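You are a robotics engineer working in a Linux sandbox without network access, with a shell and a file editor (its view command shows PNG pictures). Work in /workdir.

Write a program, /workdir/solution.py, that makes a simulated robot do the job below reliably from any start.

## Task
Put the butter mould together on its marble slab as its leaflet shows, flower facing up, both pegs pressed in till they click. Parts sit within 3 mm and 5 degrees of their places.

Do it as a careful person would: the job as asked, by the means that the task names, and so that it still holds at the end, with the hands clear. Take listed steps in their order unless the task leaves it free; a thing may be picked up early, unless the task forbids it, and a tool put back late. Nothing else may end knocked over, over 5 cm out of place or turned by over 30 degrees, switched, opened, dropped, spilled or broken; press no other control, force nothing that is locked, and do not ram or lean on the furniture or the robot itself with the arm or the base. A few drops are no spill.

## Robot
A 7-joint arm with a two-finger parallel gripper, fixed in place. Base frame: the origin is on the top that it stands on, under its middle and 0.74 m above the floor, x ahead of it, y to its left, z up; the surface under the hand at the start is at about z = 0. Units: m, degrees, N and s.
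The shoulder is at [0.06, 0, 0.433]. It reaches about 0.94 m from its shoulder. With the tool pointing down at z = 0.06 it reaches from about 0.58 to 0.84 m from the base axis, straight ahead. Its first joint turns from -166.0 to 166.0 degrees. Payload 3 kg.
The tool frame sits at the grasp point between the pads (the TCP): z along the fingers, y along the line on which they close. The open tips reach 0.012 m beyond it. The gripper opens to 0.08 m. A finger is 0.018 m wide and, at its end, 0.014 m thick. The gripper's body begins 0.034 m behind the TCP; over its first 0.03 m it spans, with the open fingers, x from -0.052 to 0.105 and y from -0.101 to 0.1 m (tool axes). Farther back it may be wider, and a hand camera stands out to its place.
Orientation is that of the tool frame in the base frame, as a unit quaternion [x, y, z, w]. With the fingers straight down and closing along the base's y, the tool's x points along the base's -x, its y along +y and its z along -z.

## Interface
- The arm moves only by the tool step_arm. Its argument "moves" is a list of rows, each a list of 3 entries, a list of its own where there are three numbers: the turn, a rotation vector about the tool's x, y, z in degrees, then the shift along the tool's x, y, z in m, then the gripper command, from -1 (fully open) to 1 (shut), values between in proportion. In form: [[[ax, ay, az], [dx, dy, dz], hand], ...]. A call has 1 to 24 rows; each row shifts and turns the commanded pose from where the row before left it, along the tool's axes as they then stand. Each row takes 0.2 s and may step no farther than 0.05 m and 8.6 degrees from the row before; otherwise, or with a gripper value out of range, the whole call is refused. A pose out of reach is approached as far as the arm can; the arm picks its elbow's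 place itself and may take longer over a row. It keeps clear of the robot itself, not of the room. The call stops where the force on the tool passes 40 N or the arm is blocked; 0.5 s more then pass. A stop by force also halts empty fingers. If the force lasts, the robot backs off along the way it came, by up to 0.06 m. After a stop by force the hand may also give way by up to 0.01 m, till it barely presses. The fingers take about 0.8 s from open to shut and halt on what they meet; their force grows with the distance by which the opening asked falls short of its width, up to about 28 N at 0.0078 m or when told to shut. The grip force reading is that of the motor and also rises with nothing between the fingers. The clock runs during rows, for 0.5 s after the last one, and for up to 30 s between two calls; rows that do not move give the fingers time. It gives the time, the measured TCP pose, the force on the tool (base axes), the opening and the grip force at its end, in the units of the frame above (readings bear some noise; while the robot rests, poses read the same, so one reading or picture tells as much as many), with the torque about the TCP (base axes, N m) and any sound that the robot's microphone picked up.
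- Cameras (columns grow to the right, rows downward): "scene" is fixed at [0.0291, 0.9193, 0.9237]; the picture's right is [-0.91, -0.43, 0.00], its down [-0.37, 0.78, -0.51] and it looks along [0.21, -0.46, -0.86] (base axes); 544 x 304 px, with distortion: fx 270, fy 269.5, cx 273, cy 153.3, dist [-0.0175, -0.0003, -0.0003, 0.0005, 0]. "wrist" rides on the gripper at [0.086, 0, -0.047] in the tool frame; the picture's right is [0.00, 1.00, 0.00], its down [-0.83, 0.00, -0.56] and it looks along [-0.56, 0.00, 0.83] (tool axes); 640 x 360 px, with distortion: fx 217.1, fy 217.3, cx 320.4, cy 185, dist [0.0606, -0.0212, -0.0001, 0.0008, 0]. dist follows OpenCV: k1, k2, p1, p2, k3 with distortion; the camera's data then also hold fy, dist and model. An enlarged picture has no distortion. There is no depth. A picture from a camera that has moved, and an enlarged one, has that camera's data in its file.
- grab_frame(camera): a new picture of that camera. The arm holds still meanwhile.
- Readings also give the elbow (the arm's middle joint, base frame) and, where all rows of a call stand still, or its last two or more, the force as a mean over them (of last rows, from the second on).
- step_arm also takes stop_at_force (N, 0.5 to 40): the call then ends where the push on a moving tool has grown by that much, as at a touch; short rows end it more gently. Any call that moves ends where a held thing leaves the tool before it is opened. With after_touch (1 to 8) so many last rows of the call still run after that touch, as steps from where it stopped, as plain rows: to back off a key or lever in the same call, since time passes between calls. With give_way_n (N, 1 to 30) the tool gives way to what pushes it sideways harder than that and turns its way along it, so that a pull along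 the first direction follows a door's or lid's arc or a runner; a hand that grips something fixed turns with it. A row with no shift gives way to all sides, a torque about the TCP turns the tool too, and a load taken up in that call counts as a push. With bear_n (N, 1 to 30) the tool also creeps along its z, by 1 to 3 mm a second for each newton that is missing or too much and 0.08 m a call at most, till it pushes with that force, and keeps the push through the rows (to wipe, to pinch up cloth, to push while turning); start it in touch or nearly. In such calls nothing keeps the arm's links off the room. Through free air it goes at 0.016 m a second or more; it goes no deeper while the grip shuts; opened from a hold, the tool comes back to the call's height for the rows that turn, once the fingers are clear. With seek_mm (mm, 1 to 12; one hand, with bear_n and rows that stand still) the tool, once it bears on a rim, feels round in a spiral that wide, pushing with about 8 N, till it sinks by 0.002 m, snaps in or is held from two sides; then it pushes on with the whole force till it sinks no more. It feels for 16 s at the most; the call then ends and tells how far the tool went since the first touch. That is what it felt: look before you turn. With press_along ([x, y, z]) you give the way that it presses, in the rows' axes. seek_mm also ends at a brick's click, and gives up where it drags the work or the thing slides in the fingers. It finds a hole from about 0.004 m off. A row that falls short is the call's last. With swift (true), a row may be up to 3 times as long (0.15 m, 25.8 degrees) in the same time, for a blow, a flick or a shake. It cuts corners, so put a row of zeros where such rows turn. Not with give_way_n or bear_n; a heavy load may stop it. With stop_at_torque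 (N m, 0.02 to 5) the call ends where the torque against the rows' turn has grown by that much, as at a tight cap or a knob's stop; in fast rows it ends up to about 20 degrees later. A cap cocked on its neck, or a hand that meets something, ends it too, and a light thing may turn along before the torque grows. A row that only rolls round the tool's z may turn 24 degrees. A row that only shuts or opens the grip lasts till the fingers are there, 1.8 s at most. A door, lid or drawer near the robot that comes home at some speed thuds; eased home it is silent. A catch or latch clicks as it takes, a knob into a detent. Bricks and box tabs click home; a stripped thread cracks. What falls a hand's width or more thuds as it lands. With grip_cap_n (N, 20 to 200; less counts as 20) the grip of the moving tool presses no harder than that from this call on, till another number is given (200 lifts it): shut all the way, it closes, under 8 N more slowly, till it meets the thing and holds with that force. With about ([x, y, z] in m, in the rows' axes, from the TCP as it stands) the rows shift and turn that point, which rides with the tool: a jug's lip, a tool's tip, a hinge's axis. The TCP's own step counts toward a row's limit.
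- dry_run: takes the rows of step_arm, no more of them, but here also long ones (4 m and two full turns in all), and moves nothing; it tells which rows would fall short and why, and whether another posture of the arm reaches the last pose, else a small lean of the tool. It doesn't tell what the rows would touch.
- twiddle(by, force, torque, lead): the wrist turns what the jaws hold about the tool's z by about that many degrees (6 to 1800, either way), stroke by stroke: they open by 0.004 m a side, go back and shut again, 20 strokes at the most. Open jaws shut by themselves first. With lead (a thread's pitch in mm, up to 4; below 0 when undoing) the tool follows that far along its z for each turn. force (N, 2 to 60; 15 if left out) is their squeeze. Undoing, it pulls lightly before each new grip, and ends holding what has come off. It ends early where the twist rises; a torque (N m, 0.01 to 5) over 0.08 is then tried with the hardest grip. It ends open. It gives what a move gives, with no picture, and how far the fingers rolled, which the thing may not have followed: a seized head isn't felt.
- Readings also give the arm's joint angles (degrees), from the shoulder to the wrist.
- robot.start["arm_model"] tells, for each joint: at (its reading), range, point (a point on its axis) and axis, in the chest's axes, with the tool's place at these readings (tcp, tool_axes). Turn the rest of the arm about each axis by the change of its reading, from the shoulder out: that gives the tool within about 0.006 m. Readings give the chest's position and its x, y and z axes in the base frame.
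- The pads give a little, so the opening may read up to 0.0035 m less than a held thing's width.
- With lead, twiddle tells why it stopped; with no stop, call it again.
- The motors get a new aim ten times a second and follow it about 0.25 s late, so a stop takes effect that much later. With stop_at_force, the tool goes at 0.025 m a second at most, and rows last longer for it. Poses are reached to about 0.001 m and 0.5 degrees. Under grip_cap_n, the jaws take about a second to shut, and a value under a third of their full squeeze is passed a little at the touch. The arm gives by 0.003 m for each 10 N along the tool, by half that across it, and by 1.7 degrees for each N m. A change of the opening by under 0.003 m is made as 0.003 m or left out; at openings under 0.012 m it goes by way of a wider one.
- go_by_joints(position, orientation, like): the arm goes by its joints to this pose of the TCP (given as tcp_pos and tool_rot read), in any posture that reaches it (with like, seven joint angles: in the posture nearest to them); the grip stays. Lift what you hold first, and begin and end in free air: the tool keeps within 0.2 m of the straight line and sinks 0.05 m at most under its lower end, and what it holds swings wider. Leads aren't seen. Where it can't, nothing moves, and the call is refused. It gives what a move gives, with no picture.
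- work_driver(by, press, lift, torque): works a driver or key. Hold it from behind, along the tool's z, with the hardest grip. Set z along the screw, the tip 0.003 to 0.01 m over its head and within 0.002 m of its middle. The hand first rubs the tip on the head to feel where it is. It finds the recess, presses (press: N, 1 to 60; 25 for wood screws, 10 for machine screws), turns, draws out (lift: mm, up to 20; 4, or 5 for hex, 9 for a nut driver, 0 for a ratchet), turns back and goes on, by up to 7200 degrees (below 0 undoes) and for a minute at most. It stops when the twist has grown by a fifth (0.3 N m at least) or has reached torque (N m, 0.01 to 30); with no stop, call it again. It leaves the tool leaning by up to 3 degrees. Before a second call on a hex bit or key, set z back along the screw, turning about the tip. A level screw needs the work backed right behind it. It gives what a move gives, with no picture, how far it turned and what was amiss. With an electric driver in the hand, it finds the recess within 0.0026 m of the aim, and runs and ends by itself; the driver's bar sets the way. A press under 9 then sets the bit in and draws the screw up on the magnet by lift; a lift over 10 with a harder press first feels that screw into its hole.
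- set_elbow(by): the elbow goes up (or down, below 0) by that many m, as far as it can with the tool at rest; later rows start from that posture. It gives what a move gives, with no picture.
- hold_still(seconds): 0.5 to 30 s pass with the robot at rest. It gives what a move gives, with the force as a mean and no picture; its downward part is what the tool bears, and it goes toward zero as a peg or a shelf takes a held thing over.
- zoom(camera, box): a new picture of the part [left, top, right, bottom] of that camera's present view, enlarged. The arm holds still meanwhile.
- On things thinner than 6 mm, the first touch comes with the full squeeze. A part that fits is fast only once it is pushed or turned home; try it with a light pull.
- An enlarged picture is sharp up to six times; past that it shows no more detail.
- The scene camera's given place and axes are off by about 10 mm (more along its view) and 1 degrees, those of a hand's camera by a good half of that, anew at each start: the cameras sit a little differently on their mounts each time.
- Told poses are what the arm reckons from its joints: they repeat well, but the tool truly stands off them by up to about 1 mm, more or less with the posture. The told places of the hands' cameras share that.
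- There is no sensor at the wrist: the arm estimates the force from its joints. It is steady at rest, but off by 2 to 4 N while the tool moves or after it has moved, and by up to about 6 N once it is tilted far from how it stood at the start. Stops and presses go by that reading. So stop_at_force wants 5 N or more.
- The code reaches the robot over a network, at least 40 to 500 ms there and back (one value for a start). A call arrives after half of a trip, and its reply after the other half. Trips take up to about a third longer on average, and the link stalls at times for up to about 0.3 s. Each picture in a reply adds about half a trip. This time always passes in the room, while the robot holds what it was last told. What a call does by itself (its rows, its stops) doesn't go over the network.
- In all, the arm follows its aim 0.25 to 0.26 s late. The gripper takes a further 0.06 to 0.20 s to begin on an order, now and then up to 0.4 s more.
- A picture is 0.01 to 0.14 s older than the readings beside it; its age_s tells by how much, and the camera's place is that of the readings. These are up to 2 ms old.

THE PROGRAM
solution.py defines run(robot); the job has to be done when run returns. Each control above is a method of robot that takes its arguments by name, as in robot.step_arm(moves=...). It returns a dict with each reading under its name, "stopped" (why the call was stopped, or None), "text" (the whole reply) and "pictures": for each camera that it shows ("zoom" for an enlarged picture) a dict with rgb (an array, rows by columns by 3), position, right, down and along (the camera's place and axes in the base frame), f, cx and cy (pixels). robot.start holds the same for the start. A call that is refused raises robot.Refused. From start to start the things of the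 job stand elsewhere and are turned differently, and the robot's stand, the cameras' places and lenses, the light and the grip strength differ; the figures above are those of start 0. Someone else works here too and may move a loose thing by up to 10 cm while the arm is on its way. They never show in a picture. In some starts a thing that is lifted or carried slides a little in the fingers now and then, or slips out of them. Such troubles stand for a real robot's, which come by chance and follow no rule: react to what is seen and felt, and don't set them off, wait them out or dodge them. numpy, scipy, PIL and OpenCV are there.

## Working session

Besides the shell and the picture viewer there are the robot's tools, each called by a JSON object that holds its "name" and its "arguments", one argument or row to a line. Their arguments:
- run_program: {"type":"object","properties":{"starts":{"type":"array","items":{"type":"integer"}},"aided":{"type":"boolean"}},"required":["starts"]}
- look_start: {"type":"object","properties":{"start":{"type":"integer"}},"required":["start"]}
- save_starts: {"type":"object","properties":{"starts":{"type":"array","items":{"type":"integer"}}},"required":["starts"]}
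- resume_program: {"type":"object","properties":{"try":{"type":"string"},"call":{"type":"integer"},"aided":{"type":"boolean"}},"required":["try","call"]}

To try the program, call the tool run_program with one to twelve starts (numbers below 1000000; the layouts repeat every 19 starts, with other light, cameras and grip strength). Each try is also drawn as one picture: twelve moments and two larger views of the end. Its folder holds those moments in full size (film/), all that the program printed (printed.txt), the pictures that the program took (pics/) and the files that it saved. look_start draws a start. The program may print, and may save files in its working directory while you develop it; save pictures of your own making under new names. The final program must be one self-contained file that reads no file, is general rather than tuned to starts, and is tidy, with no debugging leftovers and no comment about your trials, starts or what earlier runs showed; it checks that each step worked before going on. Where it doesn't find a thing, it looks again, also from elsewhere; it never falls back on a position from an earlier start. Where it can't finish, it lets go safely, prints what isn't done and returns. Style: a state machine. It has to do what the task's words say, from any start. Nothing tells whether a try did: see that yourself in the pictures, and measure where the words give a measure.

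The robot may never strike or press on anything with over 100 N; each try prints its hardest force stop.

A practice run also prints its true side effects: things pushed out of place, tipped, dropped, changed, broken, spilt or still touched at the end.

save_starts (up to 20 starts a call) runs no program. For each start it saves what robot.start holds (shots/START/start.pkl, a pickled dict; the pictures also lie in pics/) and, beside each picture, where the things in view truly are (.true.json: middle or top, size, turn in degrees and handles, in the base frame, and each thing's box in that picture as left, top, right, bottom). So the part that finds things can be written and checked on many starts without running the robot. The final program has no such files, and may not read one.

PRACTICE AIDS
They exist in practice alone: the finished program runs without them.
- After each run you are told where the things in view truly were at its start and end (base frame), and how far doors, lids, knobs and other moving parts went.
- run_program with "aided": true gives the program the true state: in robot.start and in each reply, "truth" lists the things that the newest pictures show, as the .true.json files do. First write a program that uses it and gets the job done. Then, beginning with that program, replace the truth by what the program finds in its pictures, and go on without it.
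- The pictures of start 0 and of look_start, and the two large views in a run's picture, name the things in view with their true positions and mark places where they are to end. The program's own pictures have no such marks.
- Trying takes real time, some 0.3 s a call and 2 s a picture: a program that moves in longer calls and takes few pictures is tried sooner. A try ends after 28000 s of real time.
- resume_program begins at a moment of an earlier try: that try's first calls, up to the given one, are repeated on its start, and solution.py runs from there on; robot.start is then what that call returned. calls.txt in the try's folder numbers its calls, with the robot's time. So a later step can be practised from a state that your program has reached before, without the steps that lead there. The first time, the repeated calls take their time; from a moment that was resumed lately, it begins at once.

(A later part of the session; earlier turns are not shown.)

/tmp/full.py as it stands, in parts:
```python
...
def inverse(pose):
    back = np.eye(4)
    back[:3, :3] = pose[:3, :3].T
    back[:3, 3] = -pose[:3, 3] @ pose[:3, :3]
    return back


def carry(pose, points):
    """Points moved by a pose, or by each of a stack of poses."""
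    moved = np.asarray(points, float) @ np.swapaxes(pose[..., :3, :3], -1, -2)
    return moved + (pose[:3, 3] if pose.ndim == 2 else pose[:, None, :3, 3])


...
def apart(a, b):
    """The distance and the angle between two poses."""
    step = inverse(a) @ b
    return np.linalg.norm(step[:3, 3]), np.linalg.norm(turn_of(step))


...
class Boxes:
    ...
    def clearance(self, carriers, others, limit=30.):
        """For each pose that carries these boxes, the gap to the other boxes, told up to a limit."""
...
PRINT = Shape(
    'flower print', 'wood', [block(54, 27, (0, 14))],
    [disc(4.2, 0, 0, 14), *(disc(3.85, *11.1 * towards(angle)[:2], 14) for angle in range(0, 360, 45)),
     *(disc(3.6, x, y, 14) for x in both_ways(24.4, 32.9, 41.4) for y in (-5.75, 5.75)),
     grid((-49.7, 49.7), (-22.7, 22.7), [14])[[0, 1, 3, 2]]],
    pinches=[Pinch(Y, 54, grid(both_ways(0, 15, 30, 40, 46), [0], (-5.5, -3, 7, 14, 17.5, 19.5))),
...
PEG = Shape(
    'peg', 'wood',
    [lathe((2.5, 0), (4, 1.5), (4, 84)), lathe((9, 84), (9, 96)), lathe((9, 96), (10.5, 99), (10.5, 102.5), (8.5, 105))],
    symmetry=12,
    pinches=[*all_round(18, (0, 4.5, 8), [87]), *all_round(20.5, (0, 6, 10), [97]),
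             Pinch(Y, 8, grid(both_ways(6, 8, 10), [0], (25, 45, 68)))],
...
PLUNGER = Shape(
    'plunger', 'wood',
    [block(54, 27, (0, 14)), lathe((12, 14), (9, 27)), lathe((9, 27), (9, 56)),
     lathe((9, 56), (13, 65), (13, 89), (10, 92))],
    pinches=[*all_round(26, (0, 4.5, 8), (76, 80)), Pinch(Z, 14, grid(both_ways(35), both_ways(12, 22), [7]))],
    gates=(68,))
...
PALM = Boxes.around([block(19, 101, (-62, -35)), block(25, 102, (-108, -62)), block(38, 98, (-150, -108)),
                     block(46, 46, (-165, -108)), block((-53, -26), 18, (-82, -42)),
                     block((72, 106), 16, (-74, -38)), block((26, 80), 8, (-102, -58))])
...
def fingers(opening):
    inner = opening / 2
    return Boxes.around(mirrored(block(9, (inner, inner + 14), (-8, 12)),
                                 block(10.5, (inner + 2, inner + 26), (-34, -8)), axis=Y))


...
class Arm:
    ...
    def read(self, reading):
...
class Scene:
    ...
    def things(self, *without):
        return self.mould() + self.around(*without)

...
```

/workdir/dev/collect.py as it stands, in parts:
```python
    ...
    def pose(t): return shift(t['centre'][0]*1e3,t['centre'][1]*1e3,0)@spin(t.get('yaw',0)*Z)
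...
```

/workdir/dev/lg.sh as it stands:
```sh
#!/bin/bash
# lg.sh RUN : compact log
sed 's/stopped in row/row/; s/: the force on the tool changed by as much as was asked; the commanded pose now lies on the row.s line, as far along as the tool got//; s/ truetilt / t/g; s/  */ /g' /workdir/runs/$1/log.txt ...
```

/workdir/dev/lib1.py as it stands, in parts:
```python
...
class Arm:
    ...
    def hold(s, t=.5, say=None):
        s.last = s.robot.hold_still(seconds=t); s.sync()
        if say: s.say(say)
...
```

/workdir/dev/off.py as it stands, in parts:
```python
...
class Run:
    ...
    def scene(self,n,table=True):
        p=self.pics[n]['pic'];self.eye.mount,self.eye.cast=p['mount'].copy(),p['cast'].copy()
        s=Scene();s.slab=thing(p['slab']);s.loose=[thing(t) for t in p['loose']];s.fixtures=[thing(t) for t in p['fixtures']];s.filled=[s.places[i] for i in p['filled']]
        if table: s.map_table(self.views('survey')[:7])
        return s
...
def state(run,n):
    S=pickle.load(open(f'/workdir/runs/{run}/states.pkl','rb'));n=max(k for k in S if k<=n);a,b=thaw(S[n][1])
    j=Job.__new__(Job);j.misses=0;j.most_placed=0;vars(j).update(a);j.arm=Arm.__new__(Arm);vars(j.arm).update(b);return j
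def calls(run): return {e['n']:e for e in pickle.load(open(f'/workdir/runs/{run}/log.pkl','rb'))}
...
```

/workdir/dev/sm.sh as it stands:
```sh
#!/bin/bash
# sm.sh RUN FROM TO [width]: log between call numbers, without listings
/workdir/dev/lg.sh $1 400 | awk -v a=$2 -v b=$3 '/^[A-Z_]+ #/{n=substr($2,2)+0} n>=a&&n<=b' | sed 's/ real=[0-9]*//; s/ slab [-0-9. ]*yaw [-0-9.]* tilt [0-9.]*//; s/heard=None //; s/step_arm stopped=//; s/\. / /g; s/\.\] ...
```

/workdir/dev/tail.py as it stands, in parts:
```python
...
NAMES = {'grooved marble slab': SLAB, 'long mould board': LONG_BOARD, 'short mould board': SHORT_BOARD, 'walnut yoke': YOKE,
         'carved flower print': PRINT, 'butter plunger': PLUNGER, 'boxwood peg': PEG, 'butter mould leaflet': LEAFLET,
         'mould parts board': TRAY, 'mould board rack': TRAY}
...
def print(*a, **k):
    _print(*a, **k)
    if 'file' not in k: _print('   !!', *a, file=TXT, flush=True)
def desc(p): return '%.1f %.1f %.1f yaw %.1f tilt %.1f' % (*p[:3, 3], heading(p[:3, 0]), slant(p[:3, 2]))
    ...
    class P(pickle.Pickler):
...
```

```bash
cd /workdir/dev; export OMP_NUM_THREADS=1; cat > y7.py <<'EOF'
from cases import *
# grips: gap between palm and the nearest other thing (true poses) at the end of the descent
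for d in sorted(glob.glob('/workdir/runs/03[2-8]_*')):
    name=os.path.basename(d);T=open(d+'/log.txt').read();C=None
    L=[(m.group(1),int(m.group(2)),m.start()) for m in re.finditer(r'^([A-Z_]+) #(\d+)',T,re.M)]
    for (st,k,p0),(_,k2,p1) in zip(L,L[1:]):
        if st!='GRIP': continue
        C=C or calls(name)
        try: j=state(name,k)
        except Exception: continue
        bad='did not close' in T[p0:p1]
        n=[i for i in range(k+1,k2+1) if 'stop_at_force' in C[i]['args']] if all(i in C for i in range(k+1,k2+1)) else []
        if not n: continue
        tool=P(C[n[-1]]['reply'],j.arm.offset);t=j.transfer
        others=[x for x in j.scene.things(t.part) if x.shape.pinches]
        if not others: continue
        gaps=[PALM.clearance(tool[None],x.boxes)[0] for x in others];o=others[int(np.argmin(gaps))]
        if min(gaps)<6 or bad:
            pts=carry(inverse(tool)@o.pose,o.shape.points)
            pts=pts[(pts[:,2]<-30)&(np.abs(pts[:,1])<110)];q=pts[np.abs(pts[:,0]).argmin()] if len(pts) else None
            top=pts[pts[:,2]<pts[:,2].min()+2] if len(pts) else None
            print(name,k,'BAD' if bad else 'ok ',t.part.shape.name,'short %.1f'%apart(tool,t.part.pose@t.hold)[0],o.shape.name,'gap %.1f'%min(gaps),'nearest',q,'top',top is not None and top[np.abs(top[:,0]).argmin()])
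EOF
python y7.py
```

```text
033_start81 48 ok  flower print short 1.2 plunger gap 2.8 nearest [ 24.71  96.61 -43.93] top [ 29.88  96.87 -68.3 ]
033_start89 47 ok  flower print short 1.7 plunger gap 2.6 nearest [ 24.35  93.4  -43.24] top [ 29.48  93.08 -67.62]
034_start76 203 ok  yoke short 1.5 peg gap 5.1 nearest [ 33.13  70.27 -70.89] top [ 34.15  70.59 -75.27]
034_start78 222 BAD short board short 0.8 flower print gap 30.0 nearest None top False
034_start78 248 BAD short board short 0.9 long board gap 22.1 nearest [-73.84  33.11 -30.52] top [-74.01  33.15 -39.52]
034_start78 262 BAD short board short 0.5 long board gap 9.7 nearest None top False
034_start78 278 BAD short board short 0.6 flower print gap 30.0 nearest None top False
034_start78 293 BAD short board short 0.7 flower print gap 30.0 nearest None top False
034_start78 308 BAD short board short 0.5 long board gap 5.8 nearest [-57.55  41.01 -62.07] top [-71.37 -23.59 -68.04]
034_start80 49 ok  flower print short 0.5 plunger gap 3.1 nearest [-24.67 -96.32 -42.56] top [-29.91 -96.68 -66.92]
034_start81 45 BAD flower print short 8.3 plunger gap 4.9 nearest [ 24.71  96.98 -32.66] top [ 29.96  97.23 -57.02]
034_start83 296 BAD yoke short 0.5 peg gap 13.2 nearest [-65.98   1.63 -85.57] top [-71.5    7.79 -89.13]
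034_start83 407 BAD peg short 4.0 flower print gap 30.0 nearest None top False
034_start89 86 ok  flower print short 0.5 peg gap 5.4 nearest [  34.81 -104.96  -91.27] top [ 41.92 -96.85 -94.96]
035_start100 235 BAD yoke short 1.2 peg gap 21.3 nearest [ -70.5     0.11 -122.05] top [ -82.23    7.81 -131.81]
035_start81 49 ok  flower print short 0.6 plunger gap 3.9 nearest [ 25.48  93.69 -42.61] top [ 30.71  93.38 -66.97]
035_start81 134 ok  long board short 0.4 short board gap 6.0 nearest [  20.45 -107.29  -50.4 ] top [  73.14 -104.38  -70.26]
035_start83 48 ok  flower print short 0.2 peg gap 5.6 nearest [ -40.34  109.41 -100.4 ] top [ -52.41  101.45 -107.74]
035_start89 53 ok  flower print short 0.4 plunger gap 4.5 nearest [ 26.2   93.15 -43.34] top [ 31.56  92.85 -67.67]
036_start117 47 ok  flower print short 0.9 plunger gap 2.8 nearest [ 24.58  97.74 -43.54] top [ 29.83  98.03 -67.9 ]
036_start123 174 ok  short board short 0.4 long board gap 3.0 nearest [102.58 -20.61 -30.66] top [102.83 -20.16 -57.65]
036_start125 79 ok  flower print short 0.9 plunger gap 4.2 nearest [ 26.04 -96.93 -43.95] top [ 31.38 -97.2  -68.28]
036_start130 46 BAD flower print short 7.1 plunger gap 12.4 nearest [ -37.04 -104.77  -61.2 ] top [ -38.53 -104.89  -63.11]
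036_start130 433 ok  peg short 0.8 plunger gap 5.2 nearest [ 35.33  98.5  -51.55] top [ 36.99  98.53 -76.64]
037_start138 47 BAD flower print short 11.1 peg gap 7.8 nearest [-31.22 109.59 -80.61] top [-38.2  102.24 -84.39]
037_start138 80 ok  flower print short 1.0 peg gap 5.5 nearest [-38.14 109.66 -99.54] top [ -50.06  102.84 -106.64]
037_start142 65 BAD plunger short 0.5 peg gap 21.4 nearest None top False
037_start142 79 BAD plunger short 1.0 peg gap 11.5 nearest None top False
037_start146 45 ok  flower print short 1.1 plunger gap 3.3 nearest [ 25.09  93.51 -43.89] top [ 30.41  93.26 -68.23]
038_start152 48 BAD flower print short 9.5 plunger gap 15.4 nearest [ 35.37 -92.93 -32.46] top [ 40.61 -92.73 -56.82]
038_start155 48 ok  flower print short 1.2 plunger gap 1.5 nearest [-23.2  -97.73 -42.78] top [-28.31 -98.04 -67.17]
038_start157 50 ok  flower print short 0.3 plunger gap 3.0 nearest [ 24.59  97.26 -42.87] top [ 29.93  97.72 -67.21]
038_start165 47 BAD flower print short 8.0 peg gap 7.9 nearest [  31.45 -109.92  -80.31] top [  38.01 -102.17  -84.06]
```

```bash
cd /workdir/dev; export OMP_NUM_THREADS=1; ./sm.sh 038_start152 40 80 190 | grep -v '^ \(peg\|long board\|short board\)' | head -40; python - <<'EOF'
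from cases import *
for name,k in (('038_start152',48),('038_start165',47),('036_start130',46),('037_start138',47),('034_start81',45)):
    C=calls(name);j=state(name,k);t=j.transfer
    n=[i for i in range(k+1,k+6) if 'stop_at_force' in C[i]['args']]
    tool=P(C[n[-1]]['reply'],j.arm.offset);w=C[n[-1]]['reply']['gripper_width']*1e3
    print(name,desc(tool),w,t.hold[:3,3],C[n[0]]['reply']['force'],C[n[0]]['reply']['torque'])
    for x in j.scene.things():
        g=[b.clearance(tool[None],x.boxes)[0] for b in (fingers(w),PALM)]
        if min(g)<16: print('   ',x.shape.name,np.round(g,1),(inverse(tool)@x.pose)[:3,3].round())
EOF
```

```text
 plan flower print cost 2.3 hold [40 0 17.5] tilt 10 w 54 drop 2 seat q [ 63 38 -5 145 -13 6 -18] [ 70 47 -1 112 -4 31 -12]
APPROACH #44 t=122
 flower print 259.1 276.4 7.7 yaw 89.9 tilt 0.1 [err [-0.9 -0.6 -0.3] -0 t0]
 #50 row 13 f=[-1.2, -0.3, 1.1] tcp=[259.8 318.8 34.4] w=76.0 q=[ 63 36 -5 146 -16 7 -16]
 #51 row 2 f=[-0.3, -0.6, 0.3] tcp=[259.9 318.9 34.2] w=76.0 q=[ 64 36 -6 146 -16 7 -16]
 !! grip: the fingers did not close squarely on the flower print
SEARCH #53 t=164
 flower print 287.8 264.4 8.3 yaw 89.4 tilt 0.2 [err [-0.2 -0.6 0.3] 0 t0]
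 yoke 302.8 99.4 4.5 yaw 110.0 tilt 4.7 [err [-0.6 -0.6 0.5] 0 t5]
 yoke 279.3 178.9 7.8 yaw 0.0 tilt 0.9 [err [-0.7 -0.9 -0.2] 0 t0]
 plunger 354.2 276.2 7.7 yaw 89.9 tilt 0.2 [err [-0.7 -0.8 -0.3] -0 t0]
MAKE_ROOM #61 t=177
 plan flower print cost 0.0 hold [ 0 -4.3 28.4] tilt 20 w 0 drop 0.0 rest 207.2 291.5 8.3 yaw 89.4 tilt 0.2 q [ 50 36 -3 141 -129 17 -184] [ 91 45 -6 156 37 -27 52]
APPROACH #61 t=177
 flower print 288.2 264.2 7.5 yaw 89.3 tilt 0.4 [err [ 0.3 -0.8 -0.5] 0 t0]
DRAG #66 t=212
 #68 row 9 f=[-1.1, -0.4, 0.6] tcp=[293.1 264.9 36.6] w=0.0 q=[ 50 36 -3 141 -128 17 -184]
SEARCH #70 t=223
 flower print 257.5 274.5 8.1 yaw 87.8 tilt 0.4 [err [-0.5 -0.5 0.1] -0 t0]
 yoke 302.8 99.4 4.5 yaw 110.0 tilt 4.7 [err [-0.6 -0.6 0.5] 0 t5]
 yoke 279.2 179.2 7.9 yaw -0.1 tilt 0.9 [err [-0.8 -0.6 -0.1] -0 t0]
 plunger 354.2 276.4 7.6 yaw 89.9 tilt 0.1 [err [-0.7 -0.7 -0.4] -0 t0]
 plan flower print cost 2.5 hold [40 0 17.5] tilt 10 w 54 drop 2 seat q [ 61 38 -5 145 -23 6 -188] [ 67 47 1 111 -7 31 -190]
APPROACH #78 t=238
 flower print 257.7 274.0 8.2 yaw 87.8 tilt 0.1 [err [-0.3 -0.9 0.2] -0 t0]
038_start152 259.7 318.4 34.4 yaw -90.0 tilt 170.0 76.0 [40.   0.  17.5] [-1.2, -0.3, 1.1] [0.11, -0.12, 0.05]
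    tray [13.4 30. ] [ 86. -51.  51.]
    flower print [10.4 30. ] [37.  1. 34.]
    plunger [15.5 15.4] [ 37. -94.  34.]
038_start165 103.3 -264.5 35.4 yaw -135.0 tilt 169.8 76.0 [-40.    0.   19.5] [-0.9, -1.5, 0.8] [0.16, -0.15, -0.05]
    tray [14.5 30. ] [  17. -120.   34.]
    flower print [10. 30.] [-36.   1.  34.]
    peg [30.   7.9] [  59. -109.   19.]
    plunger [15. 15.] [-36. -94.  36.]
036_start130 142.5 -229.0 34.4 yaw -135.0 tilt 179.5 76.2 [-40.    0.   19.5] [-0.8, 0.7, 0.0] [-0.04, -0.08, 0.08]
    tray [14.4 30. ] [ 14. -49.  35.]
    flower print [ 9.7 30. ] [-40.   1.  26.]
    plunger [14.4 12.4] [ -50. -105.   27.]
037_start138 259.8 -64.9 36.0 yaw 90.0 tilt 169.8 75.89999999999999 [-40.    0.   17.5] [-1.5, 0.3, 1.4] [0.03, -0.18, -0.02]
    tray [15.4 30. ] [-17.  50.  35.]
    flower print [10.8 30. ] [36. -0. 35.]
    peg [30.   7.8] [-60. 110.  18.]
    plunger [16.1 15.1] [36. 95. 36.]
034_start81 258.0 -54.3 36.0 yaw 90.0 tilt 169.9 76.1 [-30.    0.   19.5] [0.6, 0.5, 0.2] [-0.04, 0.07, 0.06]
    tray [14.3 30. ] [-26.  49.  32.]
    flower print [10.7 30. ] [26. -0. 33.]
    peg [30.  15.9] [-68. 110.  17.]
    plunger [16.3  4.9] [26. 95. 34.]
```

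```bash
cd /workdir/dev; export OMP_NUM_THREADS=1; python - <<'EOF'
from cases import *
for name,k in (('038_start165',47),('036_start130',46),('037_start138',47),('034_start81',45)):
    C=calls(name);print(name)
    for i in range(k-1,k+12):
        x=C[i]['reply'].get('truth') or [];x=x if isinstance(x,list) else x['things']
        print('  ',i,C[i]['call'],np.round(np.array(C[i]['reply'].get('tcp_pos',[0]))*1e3,1),[(y['name'].split()[-1],np.round(np.array(y['centre'])*1e3).tolist(),y.get('yaw'),y.get('tilt')) for y in x if NAMES.get(y['name']) in(PRINT,PLUNGER,PEG)])
EOF
```

```text
038_start165
   46 step_arm [  96.9 -272.1   90.2] [('print', [132.0, -235.0, 15.0], -135.0, 0), ('plunger', [178.0, -281.0, 54.0], -135.0, 0), ('peg', [141.0, -382.0, 60.0], 135.0, 0), ('peg', [106.0, -417.0, 60.0], 135.0, 0)]
   47 zoom [0.] [('print', [132.0, -235.0, 15.0], -135.0, 0), ('plunger', [178.0, -281.0, 54.0], -135.0, 0), ('peg', [141.0, -382.0, 60.0], 135.0, 0), ('peg', [106.0, -417.0, 60.0], 135.0, 0)]
   48 dry_run [0.] [('print', [132.0, -235.0, 15.0], -135.0, 0), ('plunger', [178.0, -281.0, 54.0], -135.0, 0), ('peg', [141.0, -382.0, 60.0], 135.0, 0), ('peg', [106.0, -417.0, 60.0], 135.0, 0)]
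   49 step_arm [ 103.3 -264.9   35.5] [('print', [132.0, -235.0, 15.0], -135.0, 0), ('plunger', [178.0, -281.0, 54.0], -135.0, 0), ('peg', [141.0, -382.0, 60.0], 135.0, 0), ('peg', [106.0, -417.0, 60.0], 135.0, 0)]
   50 step_arm [ 103.4 -265.4   35.3] [('print', [132.0, -235.0, 15.0], -135.0, 0), ('plunger', [178.0, -281.0, 54.0], -135.0, 0), ('peg', [141.0, -382.0, 60.0], 135.0, 0), ('peg', [106.0, -417.0, 60.0], 135.0, 0)]
   51 step_arm [ 103.4 -265.3   35.4] [('print', [132.0, -235.0, 15.0], -135.0, 0), ('plunger', [178.0, -281.0, 54.0], -135.0, 0), ('peg', [141.0, -382.0, 60.0], 135.0, 0), ('peg', [106.0, -417.0, 60.0], 135.0, 0)]
   52 step_arm [  94.8 -271.9   91.7] [('print', [132.0, -235.0, 15.0], -135.0, 0), ('plunger', [178.0, -281.0, 54.0], -135.0, 0), ('peg', [141.0, -382.0, 60.0], 135.0, 0), ('peg', [106.0, -417.0, 60.0], 135.0, 0)]
   53 step_arm [  95.2 -272.1  106.1] [('print', [132.0, -235.0, 15.0], -135.0, 0), ('plunger', [178.0, -281.0, 54.0], -135.0, 0), ('peg', [141.0, -382.0, 60.0], 135.0, 0), ('peg', [106.0, -417.0, 60.0], 135.0, 0)]
   54 go_by_joints [  62.9 -395.6  290. ] [('print', [132.0, -235.0, 15.0], -135.0, 0), ('plunger', [178.0, -281.0, 54.0], -135.0, 0), ('peg', [141.0, -382.0, 60.0], 135.0, 0), ('peg', [106.0, -417.0, 60.0], 135.0, 0)]
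   55 zoom [0.] [('print', [132.0, -235.0, 15.0], -135.0, 0), ('plunger', [178.0, -281.0, 54.0], -135.0, 0), ('peg', [141.0, -382.0, 60.0], 135.0, 0), ('peg', [106.0, -417.0, 60.0], 135.0, 0)]
   56 go_by_joints [ 145.3 -334.1  314.4] [('print', [132.0, -235.0, 15.0], -135.0, 0), ('plunger', [178.0, -281.0, 54.0], -135.0, 0), ('peg', [141.0, -382.0, 60.0], 135.0, 0), ('peg', [106.0, -417.0, 60.0], 135.0, 0)]
   57 zoom [0.] [('print', [132.0, -235.0, 15.0], -135.0, 0), ('plunger', [178.0, -281.0, 54.0], -135.0, 0), ('peg', [141.0, -382.0, 60.0], 135.0, 0), ('peg', [106.0, -417.0, 60.0], 135.0, 0)]
   58 go_by_joints [ 200.9 -398.8  314.4] [('print', [132.0, -235.0, 15.0], -135.0, 0), ('plunger', [178.0, -281.0, 54.0], -135.0, 0), ('peg', [141.0, -382.0, 60.0], 135.0, 0), ('peg', [106.0, -417.0, 60.0], 135.0, 0)]
036_start130
   45 go_by_joints [ 140.1 -228.4   92. ] [('print', [168.0, -200.0, 15.0], -135.0, 0), ('plunger', [222.0, -263.0, 54.0], 32.0, 0), ('peg', [177.0, -346.0, 60.0], 135.0, 0), ('peg', [141.0, -382.0, 60.0], 135.0, 0)]
   46 zoom [0.] [('print', [168.0, -200.0, 15.0], -135.0, 0), ('plunger', [222.0, -263.0, 54.0], 32.0, 0), ('peg', [177.0, -346.0, 60.0], 135.0, 0), ('peg', [141.0, -382.0, 60.0], 135.0, 0)]
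   47 dry_run [0.] [('print', [168.0, -200.0, 15.0], -135.0, 0), ('plunger', [222.0, -263.0, 54.0], 32.0, 0), ('peg', [177.0, -346.0, 60.0], 135.0, 0), ('peg', [141.0, -382.0, 60.0], 135.0, 0)]
   48 step_arm [ 141.1 -228.9   34.1] [('print', [168.0, -200.0, 15.0], -135.0, 0), ('plunger', [222.0, -263.0, 54.0], 32.0, 0), ('peg', [177.0, -346.0, 60.0], 135.0, 0), ('peg', [141.0, -382.0, 60.0], 135.0, 0)]
   49 step_arm [ 141.1 -229.    34. ] [('print', [168.0, -200.0, 15.0], -135.0, 0), ('plunger', [222.0, -262.0, 54.0], 32.0, 0), ('peg', [177.0, -346.0, 60.0], 135.0, 0), ('peg', [141.0, -382.0, 60.0], 135.0, 0)]
   50 step_arm [ 141.  -228.    34.1] [('print', [168.0, -200.0, 15.0], -135.0, 0), ('plunger', [222.0, -262.0, 54.0], 32.0, 0), ('peg', [177.0, -346.0, 60.0], 135.0, 0), ('peg', [141.0, -382.0, 60.0], 135.0, 0)]
   51 step_arm [ 141.7 -227.5   91.7] [('print', [168.0, -200.0, 15.0], -135.0, 0), ('plunger', [222.0, -262.0, 54.0], 32.0, 0), ('peg', [177.0, -346.0, 60.0], 135.0, 0), ('peg', [141.0, -382.0, 60.0], 135.0, 0)]
   52 go_by_joints [ 149.4 -224.2  129.9] [('print', [168.0, -200.0, 15.0], -135.0, 0), ('plunger', [222.0, -262.0, 54.0], 32.0, 0), ('peg', [177.0, -346.0, 60.0], 135.0, 0), ('peg', [141.0, -382.0, 60.0], 135.0, 0)]
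   53 go_by_joints [ 169.7 -368.5  218.6] [('print', [168.0, -200.0, 15.0], -135.0, 0), ('plunger', [222.0, -262.0, 54.0], 32.0, 0), ('peg', [177.0, -346.0, 60.0], 135.0, 0), ('peg', [141.0, -382.0, 60.0], 135.0, 0)]
   54 go_by_joints [ 231.7 -271.7  314.6] [('print', [168.0, -200.0, 15.0], -135.0, 0), ('plunger', [222.0, -262.0, 54.0], 32.0, 0), ('peg', [177.0, -346.0, 60.0], 135.0, 0), ('peg', [141.0, -382.0, 60.0], 135.0, 0)]
   55 zoom [0.] [('print', [168.0, -200.0, 15.0], -135.0, 0), ('plunger', [222.0, -262.0, 54.0], 32.0, 0), ('peg', [177.0, -346.0, 60.0], 135.0, 0), ('peg', [141.0, -382.0, 60.0], 135.0, 0)]
   56 go_by_joints [ 225.2 -352.2  314.2] [('print', [168.0, -200.0, 15.0], -135.0, 0), ('plunger', [222.0, -262.0, 54.0], 32.0, 0), ('peg', [177.0, -346.0, 60.0], 135.0, 0), ('peg', [141.0, -382.0, 60.0], 135.0, 0)]
   57 zoom [0.] [('print', [168.0, -200.0, 15.0], -135.0, 0), ('plunger', [222.0, -262.0, 54.0], 32.0, 0), ('peg', [177.0, -346.0, 60.0], 135.0, 0), ('peg', [141.0, -382.0, 60.0], 135.0, 0)]
037_start138
   46 step_arm [262.2 -73.8  88.9] [('print', [260.0, -23.0, 15.0], -90.0, 0), ('plunger', [325.0, -19.0, 54.0], -89.0, 0), ('peg', [370.0, -120.0, 60.0], 180.0, 0), ('peg', [370.0, -170.0, 60.0], 180.0, 0)]
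   47 zoom [0.] [('print', [260.0, -23.0, 15.0], -90.0, 0), ('plunger', [325.0, -19.0, 54.0], -89.0, 0), ('peg', [370.0, -120.0, 60.0], 180.0, 0), ('peg', [370.0, -170.0, 60.0], 180.0, 0)]
   48 dry_run [0.] [('print', [260.0, -23.0, 15.0], -90.0, 0), ('plunger', [325.0, -19.0, 54.0], -89.0, 0), ('peg', [370.0, -120.0, 60.0], 180.0, 0), ('peg', [370.0, -170.0, 60.0], 180.0, 0)]
   49 step_arm [260.5 -64.5  35.9] [('print', [260.0, -23.0, 15.0], -90.0, 0), ('plunger', [325.0, -19.0, 54.0], -89.0, 0), ('peg', [370.0, -120.0, 60.0], 180.0, 0), ('peg', [370.0, -170.0, 60.0], 180.0, 0)]
   50 step_arm [260.7 -64.6  35.7] [('print', [260.0, -23.0, 15.0], -90.0, 0), ('plunger', [325.0, -19.0, 54.0], -89.0, 0), ('peg', [370.0, -120.0, 60.0], 180.0, 0), ('peg', [370.0, -170.0, 60.0], 180.0, 0)]
   51 step_arm [260.6 -64.6  35.8] [('print', [260.0, -23.0, 15.0], -90.0, 0), ('plunger', [325.0, -19.0, 54.0], -89.0, 0), ('peg', [370.0, -120.0, 60.0], 180.0, 0), ('peg', [370.0, -170.0, 60.0], 180.0, 0)]
   52 step_arm [260.1 -74.3  88.8] [('print', [260.0, -23.0, 15.0], -90.0, 0), ('plunger', [325.0, -19.0, 54.0], -89.0, 0), ('peg', [370.0, -120.0, 60.0], 180.0, 0), ('peg', [370.0, -170.0, 60.0], 180.0, 0)]
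   53 step_arm [259.6 -74.1 103.5] [('print', [260.0, -23.0, 15.0], -90.0, 0), ('plunger', [325.0, -19.0, 54.0], -89.0, 0), ('peg', [370.0, -120.0, 60.0], 180.0, 0), ('peg', [370.0, -170.0, 60.0], 180.0, 0)]
   54 go_by_joints [272.9 -78.8 119.3] [('print', [260.0, -23.0, 15.0], -90.0, 0), ('plunger', [325.0, -19.0, 54.0], -89.0, 0), ('peg', [370.0, -120.0, 60.0], 180.0, 0), ('peg', [370.0, -170.0, 60.0], 180.0, 0)]
   55 go_by_joints [421.2 -30.3 202.4] [('print', [260.0, -23.0, 15.0], -90.0, 0), ('plunger', [325.0, -19.0, 54.0], -89.0, 0), ('peg', [370.0, -120.0, 60.0], 180.0, 0), ('peg', [370.0, -170.0, 60.0], 180.0, 0)]
   56 go_by_joints [423.2 -65.4 314.4] [('print', [260.0, -23.0, 15.0], -90.0, 0), ('plunger', [325.0, -19.0, 54.0], -89.0, 0), ('peg', [370.0, -120.0, 60.0], 180.0, 0), ('peg', [370.0, -170.0, 60.0], 180.0, 0)]
   57 zoom [0.] [('print', [260.0, -23.0, 15.0], -90.0, 0), ('plunger', [325.0, -19.0, 54.0], -89.0, 0), ('peg', [370.0, -120.0, 60.0], 180.0, 0), ('peg', [370.0, -170.0, 60.0], 180.0, 0)]
   58 go_by_joints [429.6 -19.  314.2] [('print', [260.0, -23.0, 15.0], -90.0, 0), ('plunger', [325.0, -19.0, 54.0], -89.0, 0), ('peg', [370.0, -120.0, 60.0], 180.0, 0), ('peg', [370.0, -170.0, 60.0], 180.0, 0)]
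034_start81
   44 go_by_joints [259.8 -64.   91. ] [('print', [260.0, -23.0, 15.0], -90.0, 0), ('plunger', [327.0, -35.0, 54.0], -91.0, 0), ('peg', [370.0, -120.0, 60.0], 180.0, 0), ('peg', [370.0, -170.0, 60.0], 180.0, 0)]
   45 zoom [0.] [('print', [260.0, -23.0, 15.0], -90.0, 0), ('plunger', [327.0, -35.0, 54.0], -91.0, 0), ('peg', [370.0, -120.0, 60.0], 180.0, 0), ('peg', [370.0, -170.0, 60.0], 180.0, 0)]
   46 dry_run [0.] [('print', [260.0, -23.0, 15.0], -90.0, 0), ('plunger', [327.0, -35.0, 54.0], -91.0, 0), ('peg', [370.0, -120.0, 60.0], 180.0, 0), ('peg', [370.0, -170.0, 60.0], 180.0, 0)]
   47 step_arm [258.8 -54.   35.8] [('print', [260.0, -23.0, 15.0], -90.0, 0), ('plunger', [327.0, -30.0, 54.0], -91.0, 0), ('peg', [370.0, -120.0, 60.0], 180.0, 0), ('peg', [370.0, -170.0, 60.0], 180.0, 0)]
   48 step_arm [258.7 -54.   35.9] [('print', [260.0, -23.0, 15.0], -90.0, 0), ('plunger', [327.0, -30.0, 54.0], -91.0, 0), ('peg', [370.0, -120.0, 60.0], 180.0, 0), ('peg', [370.0, -170.0, 60.0], 180.0, 0)]
   49 step_arm [258.3 -64.3  91.7] [('print', [260.0, -23.0, 15.0], -90.0, 0), ('plunger', [327.0, -30.0, 54.0], -91.0, 0), ('peg', [370.0, -120.0, 60.0], 180.0, 0), ('peg', [370.0, -170.0, 60.0], 180.0, 0)]
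   50 go_by_joints [414.  -68.3 172.6] [('print', [260.0, -23.0, 15.0], -90.0, 0), ('plunger', [327.0, -30.0, 54.0], -91.0, 0), ('peg', [370.0, -120.0, 60.0], 180.0, 0), ('peg', [370.0, -170.0, 60.0], 180.0, 0)]
   51 go_by_joints [471.9 -21.7 249.1] [('print', [260.0, -23.0, 15.0], -90.0, 0), ('plunger', [327.0, -30.0, 54.0], -91.0, 0), ('peg', [370.0, -120.0, 60.0], 180.0, 0), ('peg', [370.0, -170.0, 60.0], 180.0, 0)]
   52 go_by_joints [432.3 -60.9 314.7] [('print', [260.0, -23.0, 15.0], -90.0, 0), ('plunger', [327.0, -30.0, 54.0], -91.0, 0), ('peg', [370.0, -120.0, 60.0], 180.0, 0), ('peg', [370.0, -170.0, 60.0], 180.0, 0)]
   53 zoom [0.] [('print', [260.0, -23.0, 15.0], -90.0, 0), ('plunger', [327.0, -30.0, 54.0], -91.0, 0), ('peg', [370.0, -120.0, 60.0], 180.0, 0), ('peg', [370.0, -170.0, 60.0], 180.0, 0)]
   54 go_by_joints [423.9 -18.  314.2] [('print', [260.0, -23.0, 15.0], -90.0, 0), ('plunger', [327.0, -30.0, 54.0], -91.0, 0), ('peg', [370.0, -120.0, 60.0], 180.0, 0), ('peg', [370.0, -170.0, 60.0], 180.0, 0)]
   55 zoom [0.] [('print', [260.0, -23.0, 15.0], -90.0, 0), ('plunger', [327.0, -30.0, 54.0], -91.0, 0), ('peg', [370.0, -120.0, 60.0], 180.0, 0), ('peg', [370.0, -170.0, 60.0], 180.0, 0)]
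   56 go_by_joints [361.9 -32.1 314.7] [('print', [260.0, -23.0, 15.0], -90.0, 0), ('plunger', [327.0, -30.0, 54.0], -91.0, 0), ('peg', [370.0, -120.0, 60.0], 180.0, 0), ('peg', [370.0, -170.0, 60.0], 180.0, 0)]
```

```bash
cd /workdir/dev; grep -h "passed its limit" ../runs/038_*/log.txt | cut -c1-60,150-260; ./sm.sh 038_start170 66 170 200 | grep -v '^ \(peg\|yoke\|plunger\|short board\)' | head -80
```

```text
   #310 step_arm stopped=stopped in row 22: the force on the is now the measured one heard=snap f=[-0.1, -1.7, 1.6] tcp=[270.6 559.6 133.2] w=0.0 q=[ 68.  36.   1. 115.  -
   #265 step_arm stopped=stopped in row 23: the force on the is now the measured one heard=snap f=[0.0, -0.9, 0.2] tcp=[ 271.4 -142.7  135.5] w=0.0 q=[ -37.    8.    3.  1
   #115 step_arm stopped=stopped in row 5: the force on the is now the measured one heard=None f=[-0.4, 0.3, 2.2] tcp=[280.9 -97.1  81.7] w=11.9 q=[-36.  22.   7. 161. -79
   #289 step_arm stopped=stopped in row 13: the force on the is now the measured one heard=snap f=[1.8, -1.1, 0.1] tcp=[ 323.4 -113.7  134.8] w=0.0 q=[-26.   9.   3. 168. 
ALIGN #70 t=182
 #72 sup 0.74 0.78 d0.05 off [ 0.7 0.1 32.2] [ 0.4 -0.3 -0.9] hold [-41.3 0 19 ] 9.5 [err [-1.5 3 -0.6] -0 t1] [err [-0.1 1.4 0.2] 1 t0]
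 #75 sup 0.71 0.79 d0.04 off [ 0.4 0.1 11.8] [ 0.3 -0.2 0.3] hold [-41.4 0.1 19 ] 9.6 [err [-1.2 3.5 -0.2] -0 t0] [err [ 0.1 1.2 -0 ] 1 t0]
INSERT #75 t=187
 #76 row 5 f=[0.8, -0.3, -1.4] tcp=[302.7 -81.4 42.3] w=53.4 q=[ -34 35 12 165 9 -12 -158]
 #77 row 2 f=[0.6, -0.1, -1.6] tcp=[302.6 -81.5 42.1] w=53.4 q=[ -34 35 12 165 8 -12 -158]
 ends [ 0.1 -0.3 17.2] q [ -36 31 13 167 8 -10 -157]
ALIGN #78 t=193
 #80 sup 0.69 0.78 d0.04 off [-2 0.5 17.2] [-0.5 0.8 -0.5] hold [-38.8 -0.1 17.9] 10.3 [err [-0.3 1.3 0.3] 0 t1] [err [0 1.1 0.1] 1 t0]
 #83 sup 0.72 0.76 d0.04 off [ 0.3 0.2 12 ] [ 0.1 -0.1 0.2] hold [-39.6 0.1 18.2] 10.2 [err [-0.3 1.7 -0.2] -0 t0] [err [ 0 1.4 -0.1] 1 t0]
INSERT #83 t=196
 #84 row 5 f=[0.8, 0.2, -1.0] tcp=[301.7 -80.3 38.5] w=53.4 q=[ -34 36 12 164 8 -11 -157]
 ends [-0.3 0 0.9] q [ -34 36 12 164 8 -11 -157]
 check flower print [-0.3 0.9 0.1] 0.5 0.9 229 215 
 plan long board cost 2.1 hold [ 0 0 66] tilt 20 w 12 drop 0.0 seat q [ 19 31 -2 139 -22 28 -14] [-24 23 18 164 46 11 2]
APPROACH #87 t=204
 long board 450.5 103.1 7.6 yaw 52.1 tilt 0.1 [err [ 0.5 1.2 -0.4] 0 t0]
 width 11.7 q [ 18 31 -2 139 -22 29 -14]
ALIGN #98 t=224
 #100 sup 0.88 0.82 d0.11 off [ 0 -0.2 44.5] [-0.1 -0.1 0.1] hold [-0.7 0.1 65.7] 20.0 [err [ 0.1 0.7 -0.1] -0 t0] [err [0.4 0.5 0.4] 0 t0]
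 #103 sup 0.93 0.82 d0.10 off [ 0 -0.4 25 ] [-0.1 -0.1 0.1] hold [-0.7 0.1 65.7] 20.0 [err [0.2 0.7 0.3] -0 t0] [err [0.6 0.6 0.3] 1 t0]
 #106 sup 0.93 0.83 d0.10 off [-0.1 -0.6 11.9] [-0.2 -0.1 0.1] hold [-0.7 0.1 65.7] 20.0 [err [-0.3 0.8 0.2] -0 t0] [err [0.3 0.7 0.2] 0 t0]
INSERT #106 t=232
 #107 row 5 f=[0.4, 0.1, -0.4] tcp=[307.1 -27.8 81.4] w=12.1 q=[-23 23 16 164 47 12 1]
 ends [-0.4 0.3 -0.2] q [-23 23 16 164 47 12 1]
 check long board [-0 -3.8 0.1] 3.0 0.75 95 93 
 check flower print [0.1 0.4 0.1] 0.6 0.85 79 80 
 plan long board cost 3.8 hold [ 0 0 66] tilt 10 w 12 drop 0.0 seat q [ -10 34 15 136 -43 24 -188] [ -36 31 -4 154 -132 -7 -32]
APPROACH #110 t=240
 long board 497.7 66.4 8.1 yaw -127.9 tilt 0.3 [err [-0.5 1.4 0.1] 0 t0]
 width 12.1 q [ -12 34 16 135 -44 24 -187]
 #120 go_by_joints REFUSED it found no way there; nothing moved [ -17 3 -3 153 -89 6 -110] [ -19 -21 -27 167 -140 -16 -26]
ALIGN #123 t=266
 #125 sup 0.87 0.88 d0.20 off [-1.1 0.1 45.6] [-0.2 0.1 -0.4] hold [ 0.4 0.2 65.6] 10.0 [err [-0.8 1.2 -0.7] 0 t0] [err [-0.1 1.3 -0.3] 1 t0]
 #128 sup 0.87 0.88 d0.14 off [ 0.1 0.2 24.9] [-0.2 0 0.1] hold [ 0.4 0.2 65.6] 10.0 [err [-0.6 2.1 -0.5] -0 t0] [err [-0.3 1.4 -0.4] 1 t0]
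 #131 sup 0.82 0.89 d0.14 off [ 0.4 0.3 12 ] [-0.2 0.1 0 ] hold [ 0.5 0.2 65.4] 10.1 [err [-0.7 1.4 -0.2] -0 t0] [err [-0.2 1.4 -0.2] 1 t0]
INSERT #131 t=274
 #132 row 5 f=[3.5, -3.9, 0.5] tcp=[251.7 -67.6 84.7] w=12.1 q=[ -34 30 -6 155 -130 -8 -35]
 #133 row 2 f=[4.7, -1.7, -0.5] tcp=[251.3 -67.7 84.8] w=12.1 q=[ -34 30 -6 155 -130 -8 -35]
 ends [ 1.3 0.2 29.8] q [ -22 26 -16 157 -130 -13 -32]
ALIGN #134 t=281
 #136 sup 0.87 0.88 d0.14 off [ 3.4 0.5 29.1] [ 0.3 -1.6 0.2] hold [ 0.5 0.2 65.5] 8.5 [err [ 0.2 2 -0.2] -0 t2] [err [-0.2 1.5 -0.2] 1 t0]
 #139 sup 0.87 0.87 d0.15 off [ 0.4 0.5 25.4] [0.1 0 0.3] hold [ 0.5 0.2 65.4] 8.5 [err [0.2 1.2 0.1] 0 t0] [err [-0.2 1.3 -0.3] 1 t0]
 #142 sup 0.89 0.87 d0.12 off [ 0.1 -0.3 11.6] [-0.1 0.2 0 ] hold [ 0.5 0.2 65.5] 8.5 [err [ 0 1.7 -0.7] -0 t0] [err [-0.1 1.5 -0.3] 1 t0]
INSERT #142 t=288
 #143 row 5 f=[0.6, -0.6, -2.1] tcp=[250.6 -66.5 86.9] w=12.1 q=[ -38 28 -3 156 -129 -4 -36]
 #144 row 3 f=[1.2, -1.1, -1.1] tcp=[251 -67.3 84.9] w=12.1 q=[ -38 29 -3 156 -129 -5 -36]
 ends [-0.4 0.4 30.5] q [ -24 24 -15 158 -128 -10 -35]
ALIGN #145 t=295
 #147 sup 0.85 0.86 d0.15 off [ 2.3 0.5 29.7] [ 0.3 -1.6 0 ] hold [ 0.6 0.2 65.4] 6.7 [err [ 0 1.3 -0.6] -0 t2] [err [-0 1.7 -0.3] 1 t0]
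 #150 sup 0.86 0.85 d0.14 off [ 1.5 -0.1 24.3] [-0.2 -0.2 -0 ] hold [ 0.6 0.2 65.4] 6.7 [err [ 0.1 1.3 -0.1] -0 t0] [err [-0.1 1.3 -0.4] 1 t0]
 #153 sup 0.86 0.86 d0.12 off [ 1 -0.3 12.3] [0.1 0.1 0 ] hold [ 0.5 0.2 65.4] 6.7 [err [-0.5 1.3 0 ] -0 t0] [err [-0.2 1.3 -0.2] 1 t0]
INSERT #153 t=303
 #154 row 5 f=[1.4, -0.7, 4.8] tcp=[250.3 -65.6 85 ] w=12.1 q=[ -42 28 1 157 -130 -2 -36]
 #155 row 2 f=[1.5, -0.7, 0.7] tcp=[250.2 -65.5 85 ] w=12.1 q=[ -42 28 1 157 -130 -2 -36]
 ends [ 1 -0.2 29.9] q [ -29 22 -11 160 -126 -7 -39]
ALIGN #156 t=310
 #158 sup 0.85 0.85 d0.14 off [ 3.2 0.4 29.7] [ 0.3 -1.2 0.4] hold [ 0.6 0.2 65.3] 5.1 [err [-0.7 1.1 -0.7] 0 t1] [err [-0.2 1.4 -0.4] 1 t0]
 #161 sup 0.85 0.85 d0.12 off [-1.1 -0.2 25 ] [-0 0.1 -0.1] hold [ 0.6 0.2 65.2] 5.1 [err [-0.3 1.3 -0.3] -0 t0] [err [-0 1.2 -0.3] 1 t0]
 #164 sup 0.85 0.86 d0.12 off [-1 0.8 11.3] [0.1 0.2 0.2] hold [ 0.5 0.3 65.2] 5.0 [err [-0.1 2.1 0.1] -0 t0] [err [-0.1 1.4 -0.2] 1 t0]
INSERT #164 t=318
 #165 row 5 f=[0.7, -0.6, -0.4] tcp=[251.2 -66.8 81.2] w=12.1 q=[ -46 29 5 158 -132 2 -34]
 ends [-0.8 -0.3 0.5] q [ -46 29 5 158 -132 2 -34]
 check long board [-0.6 0.1 0 ] 0.1 0.79 107 107 
 check long board [0.3 0 0 ] 0.1 0.94 178 178 
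 check flower print [-0.2 0.9 0 ] 1.0 0.79 77 78 
 plan short board cost 1.3 hold [10 0 64] tilt 20 w 10 drop 0.0 seat q [ 30 34 -2 133 -13 33 -12] [ -2 22 -16 161 -44 14 -8]
APPROACH #168 t=326
```

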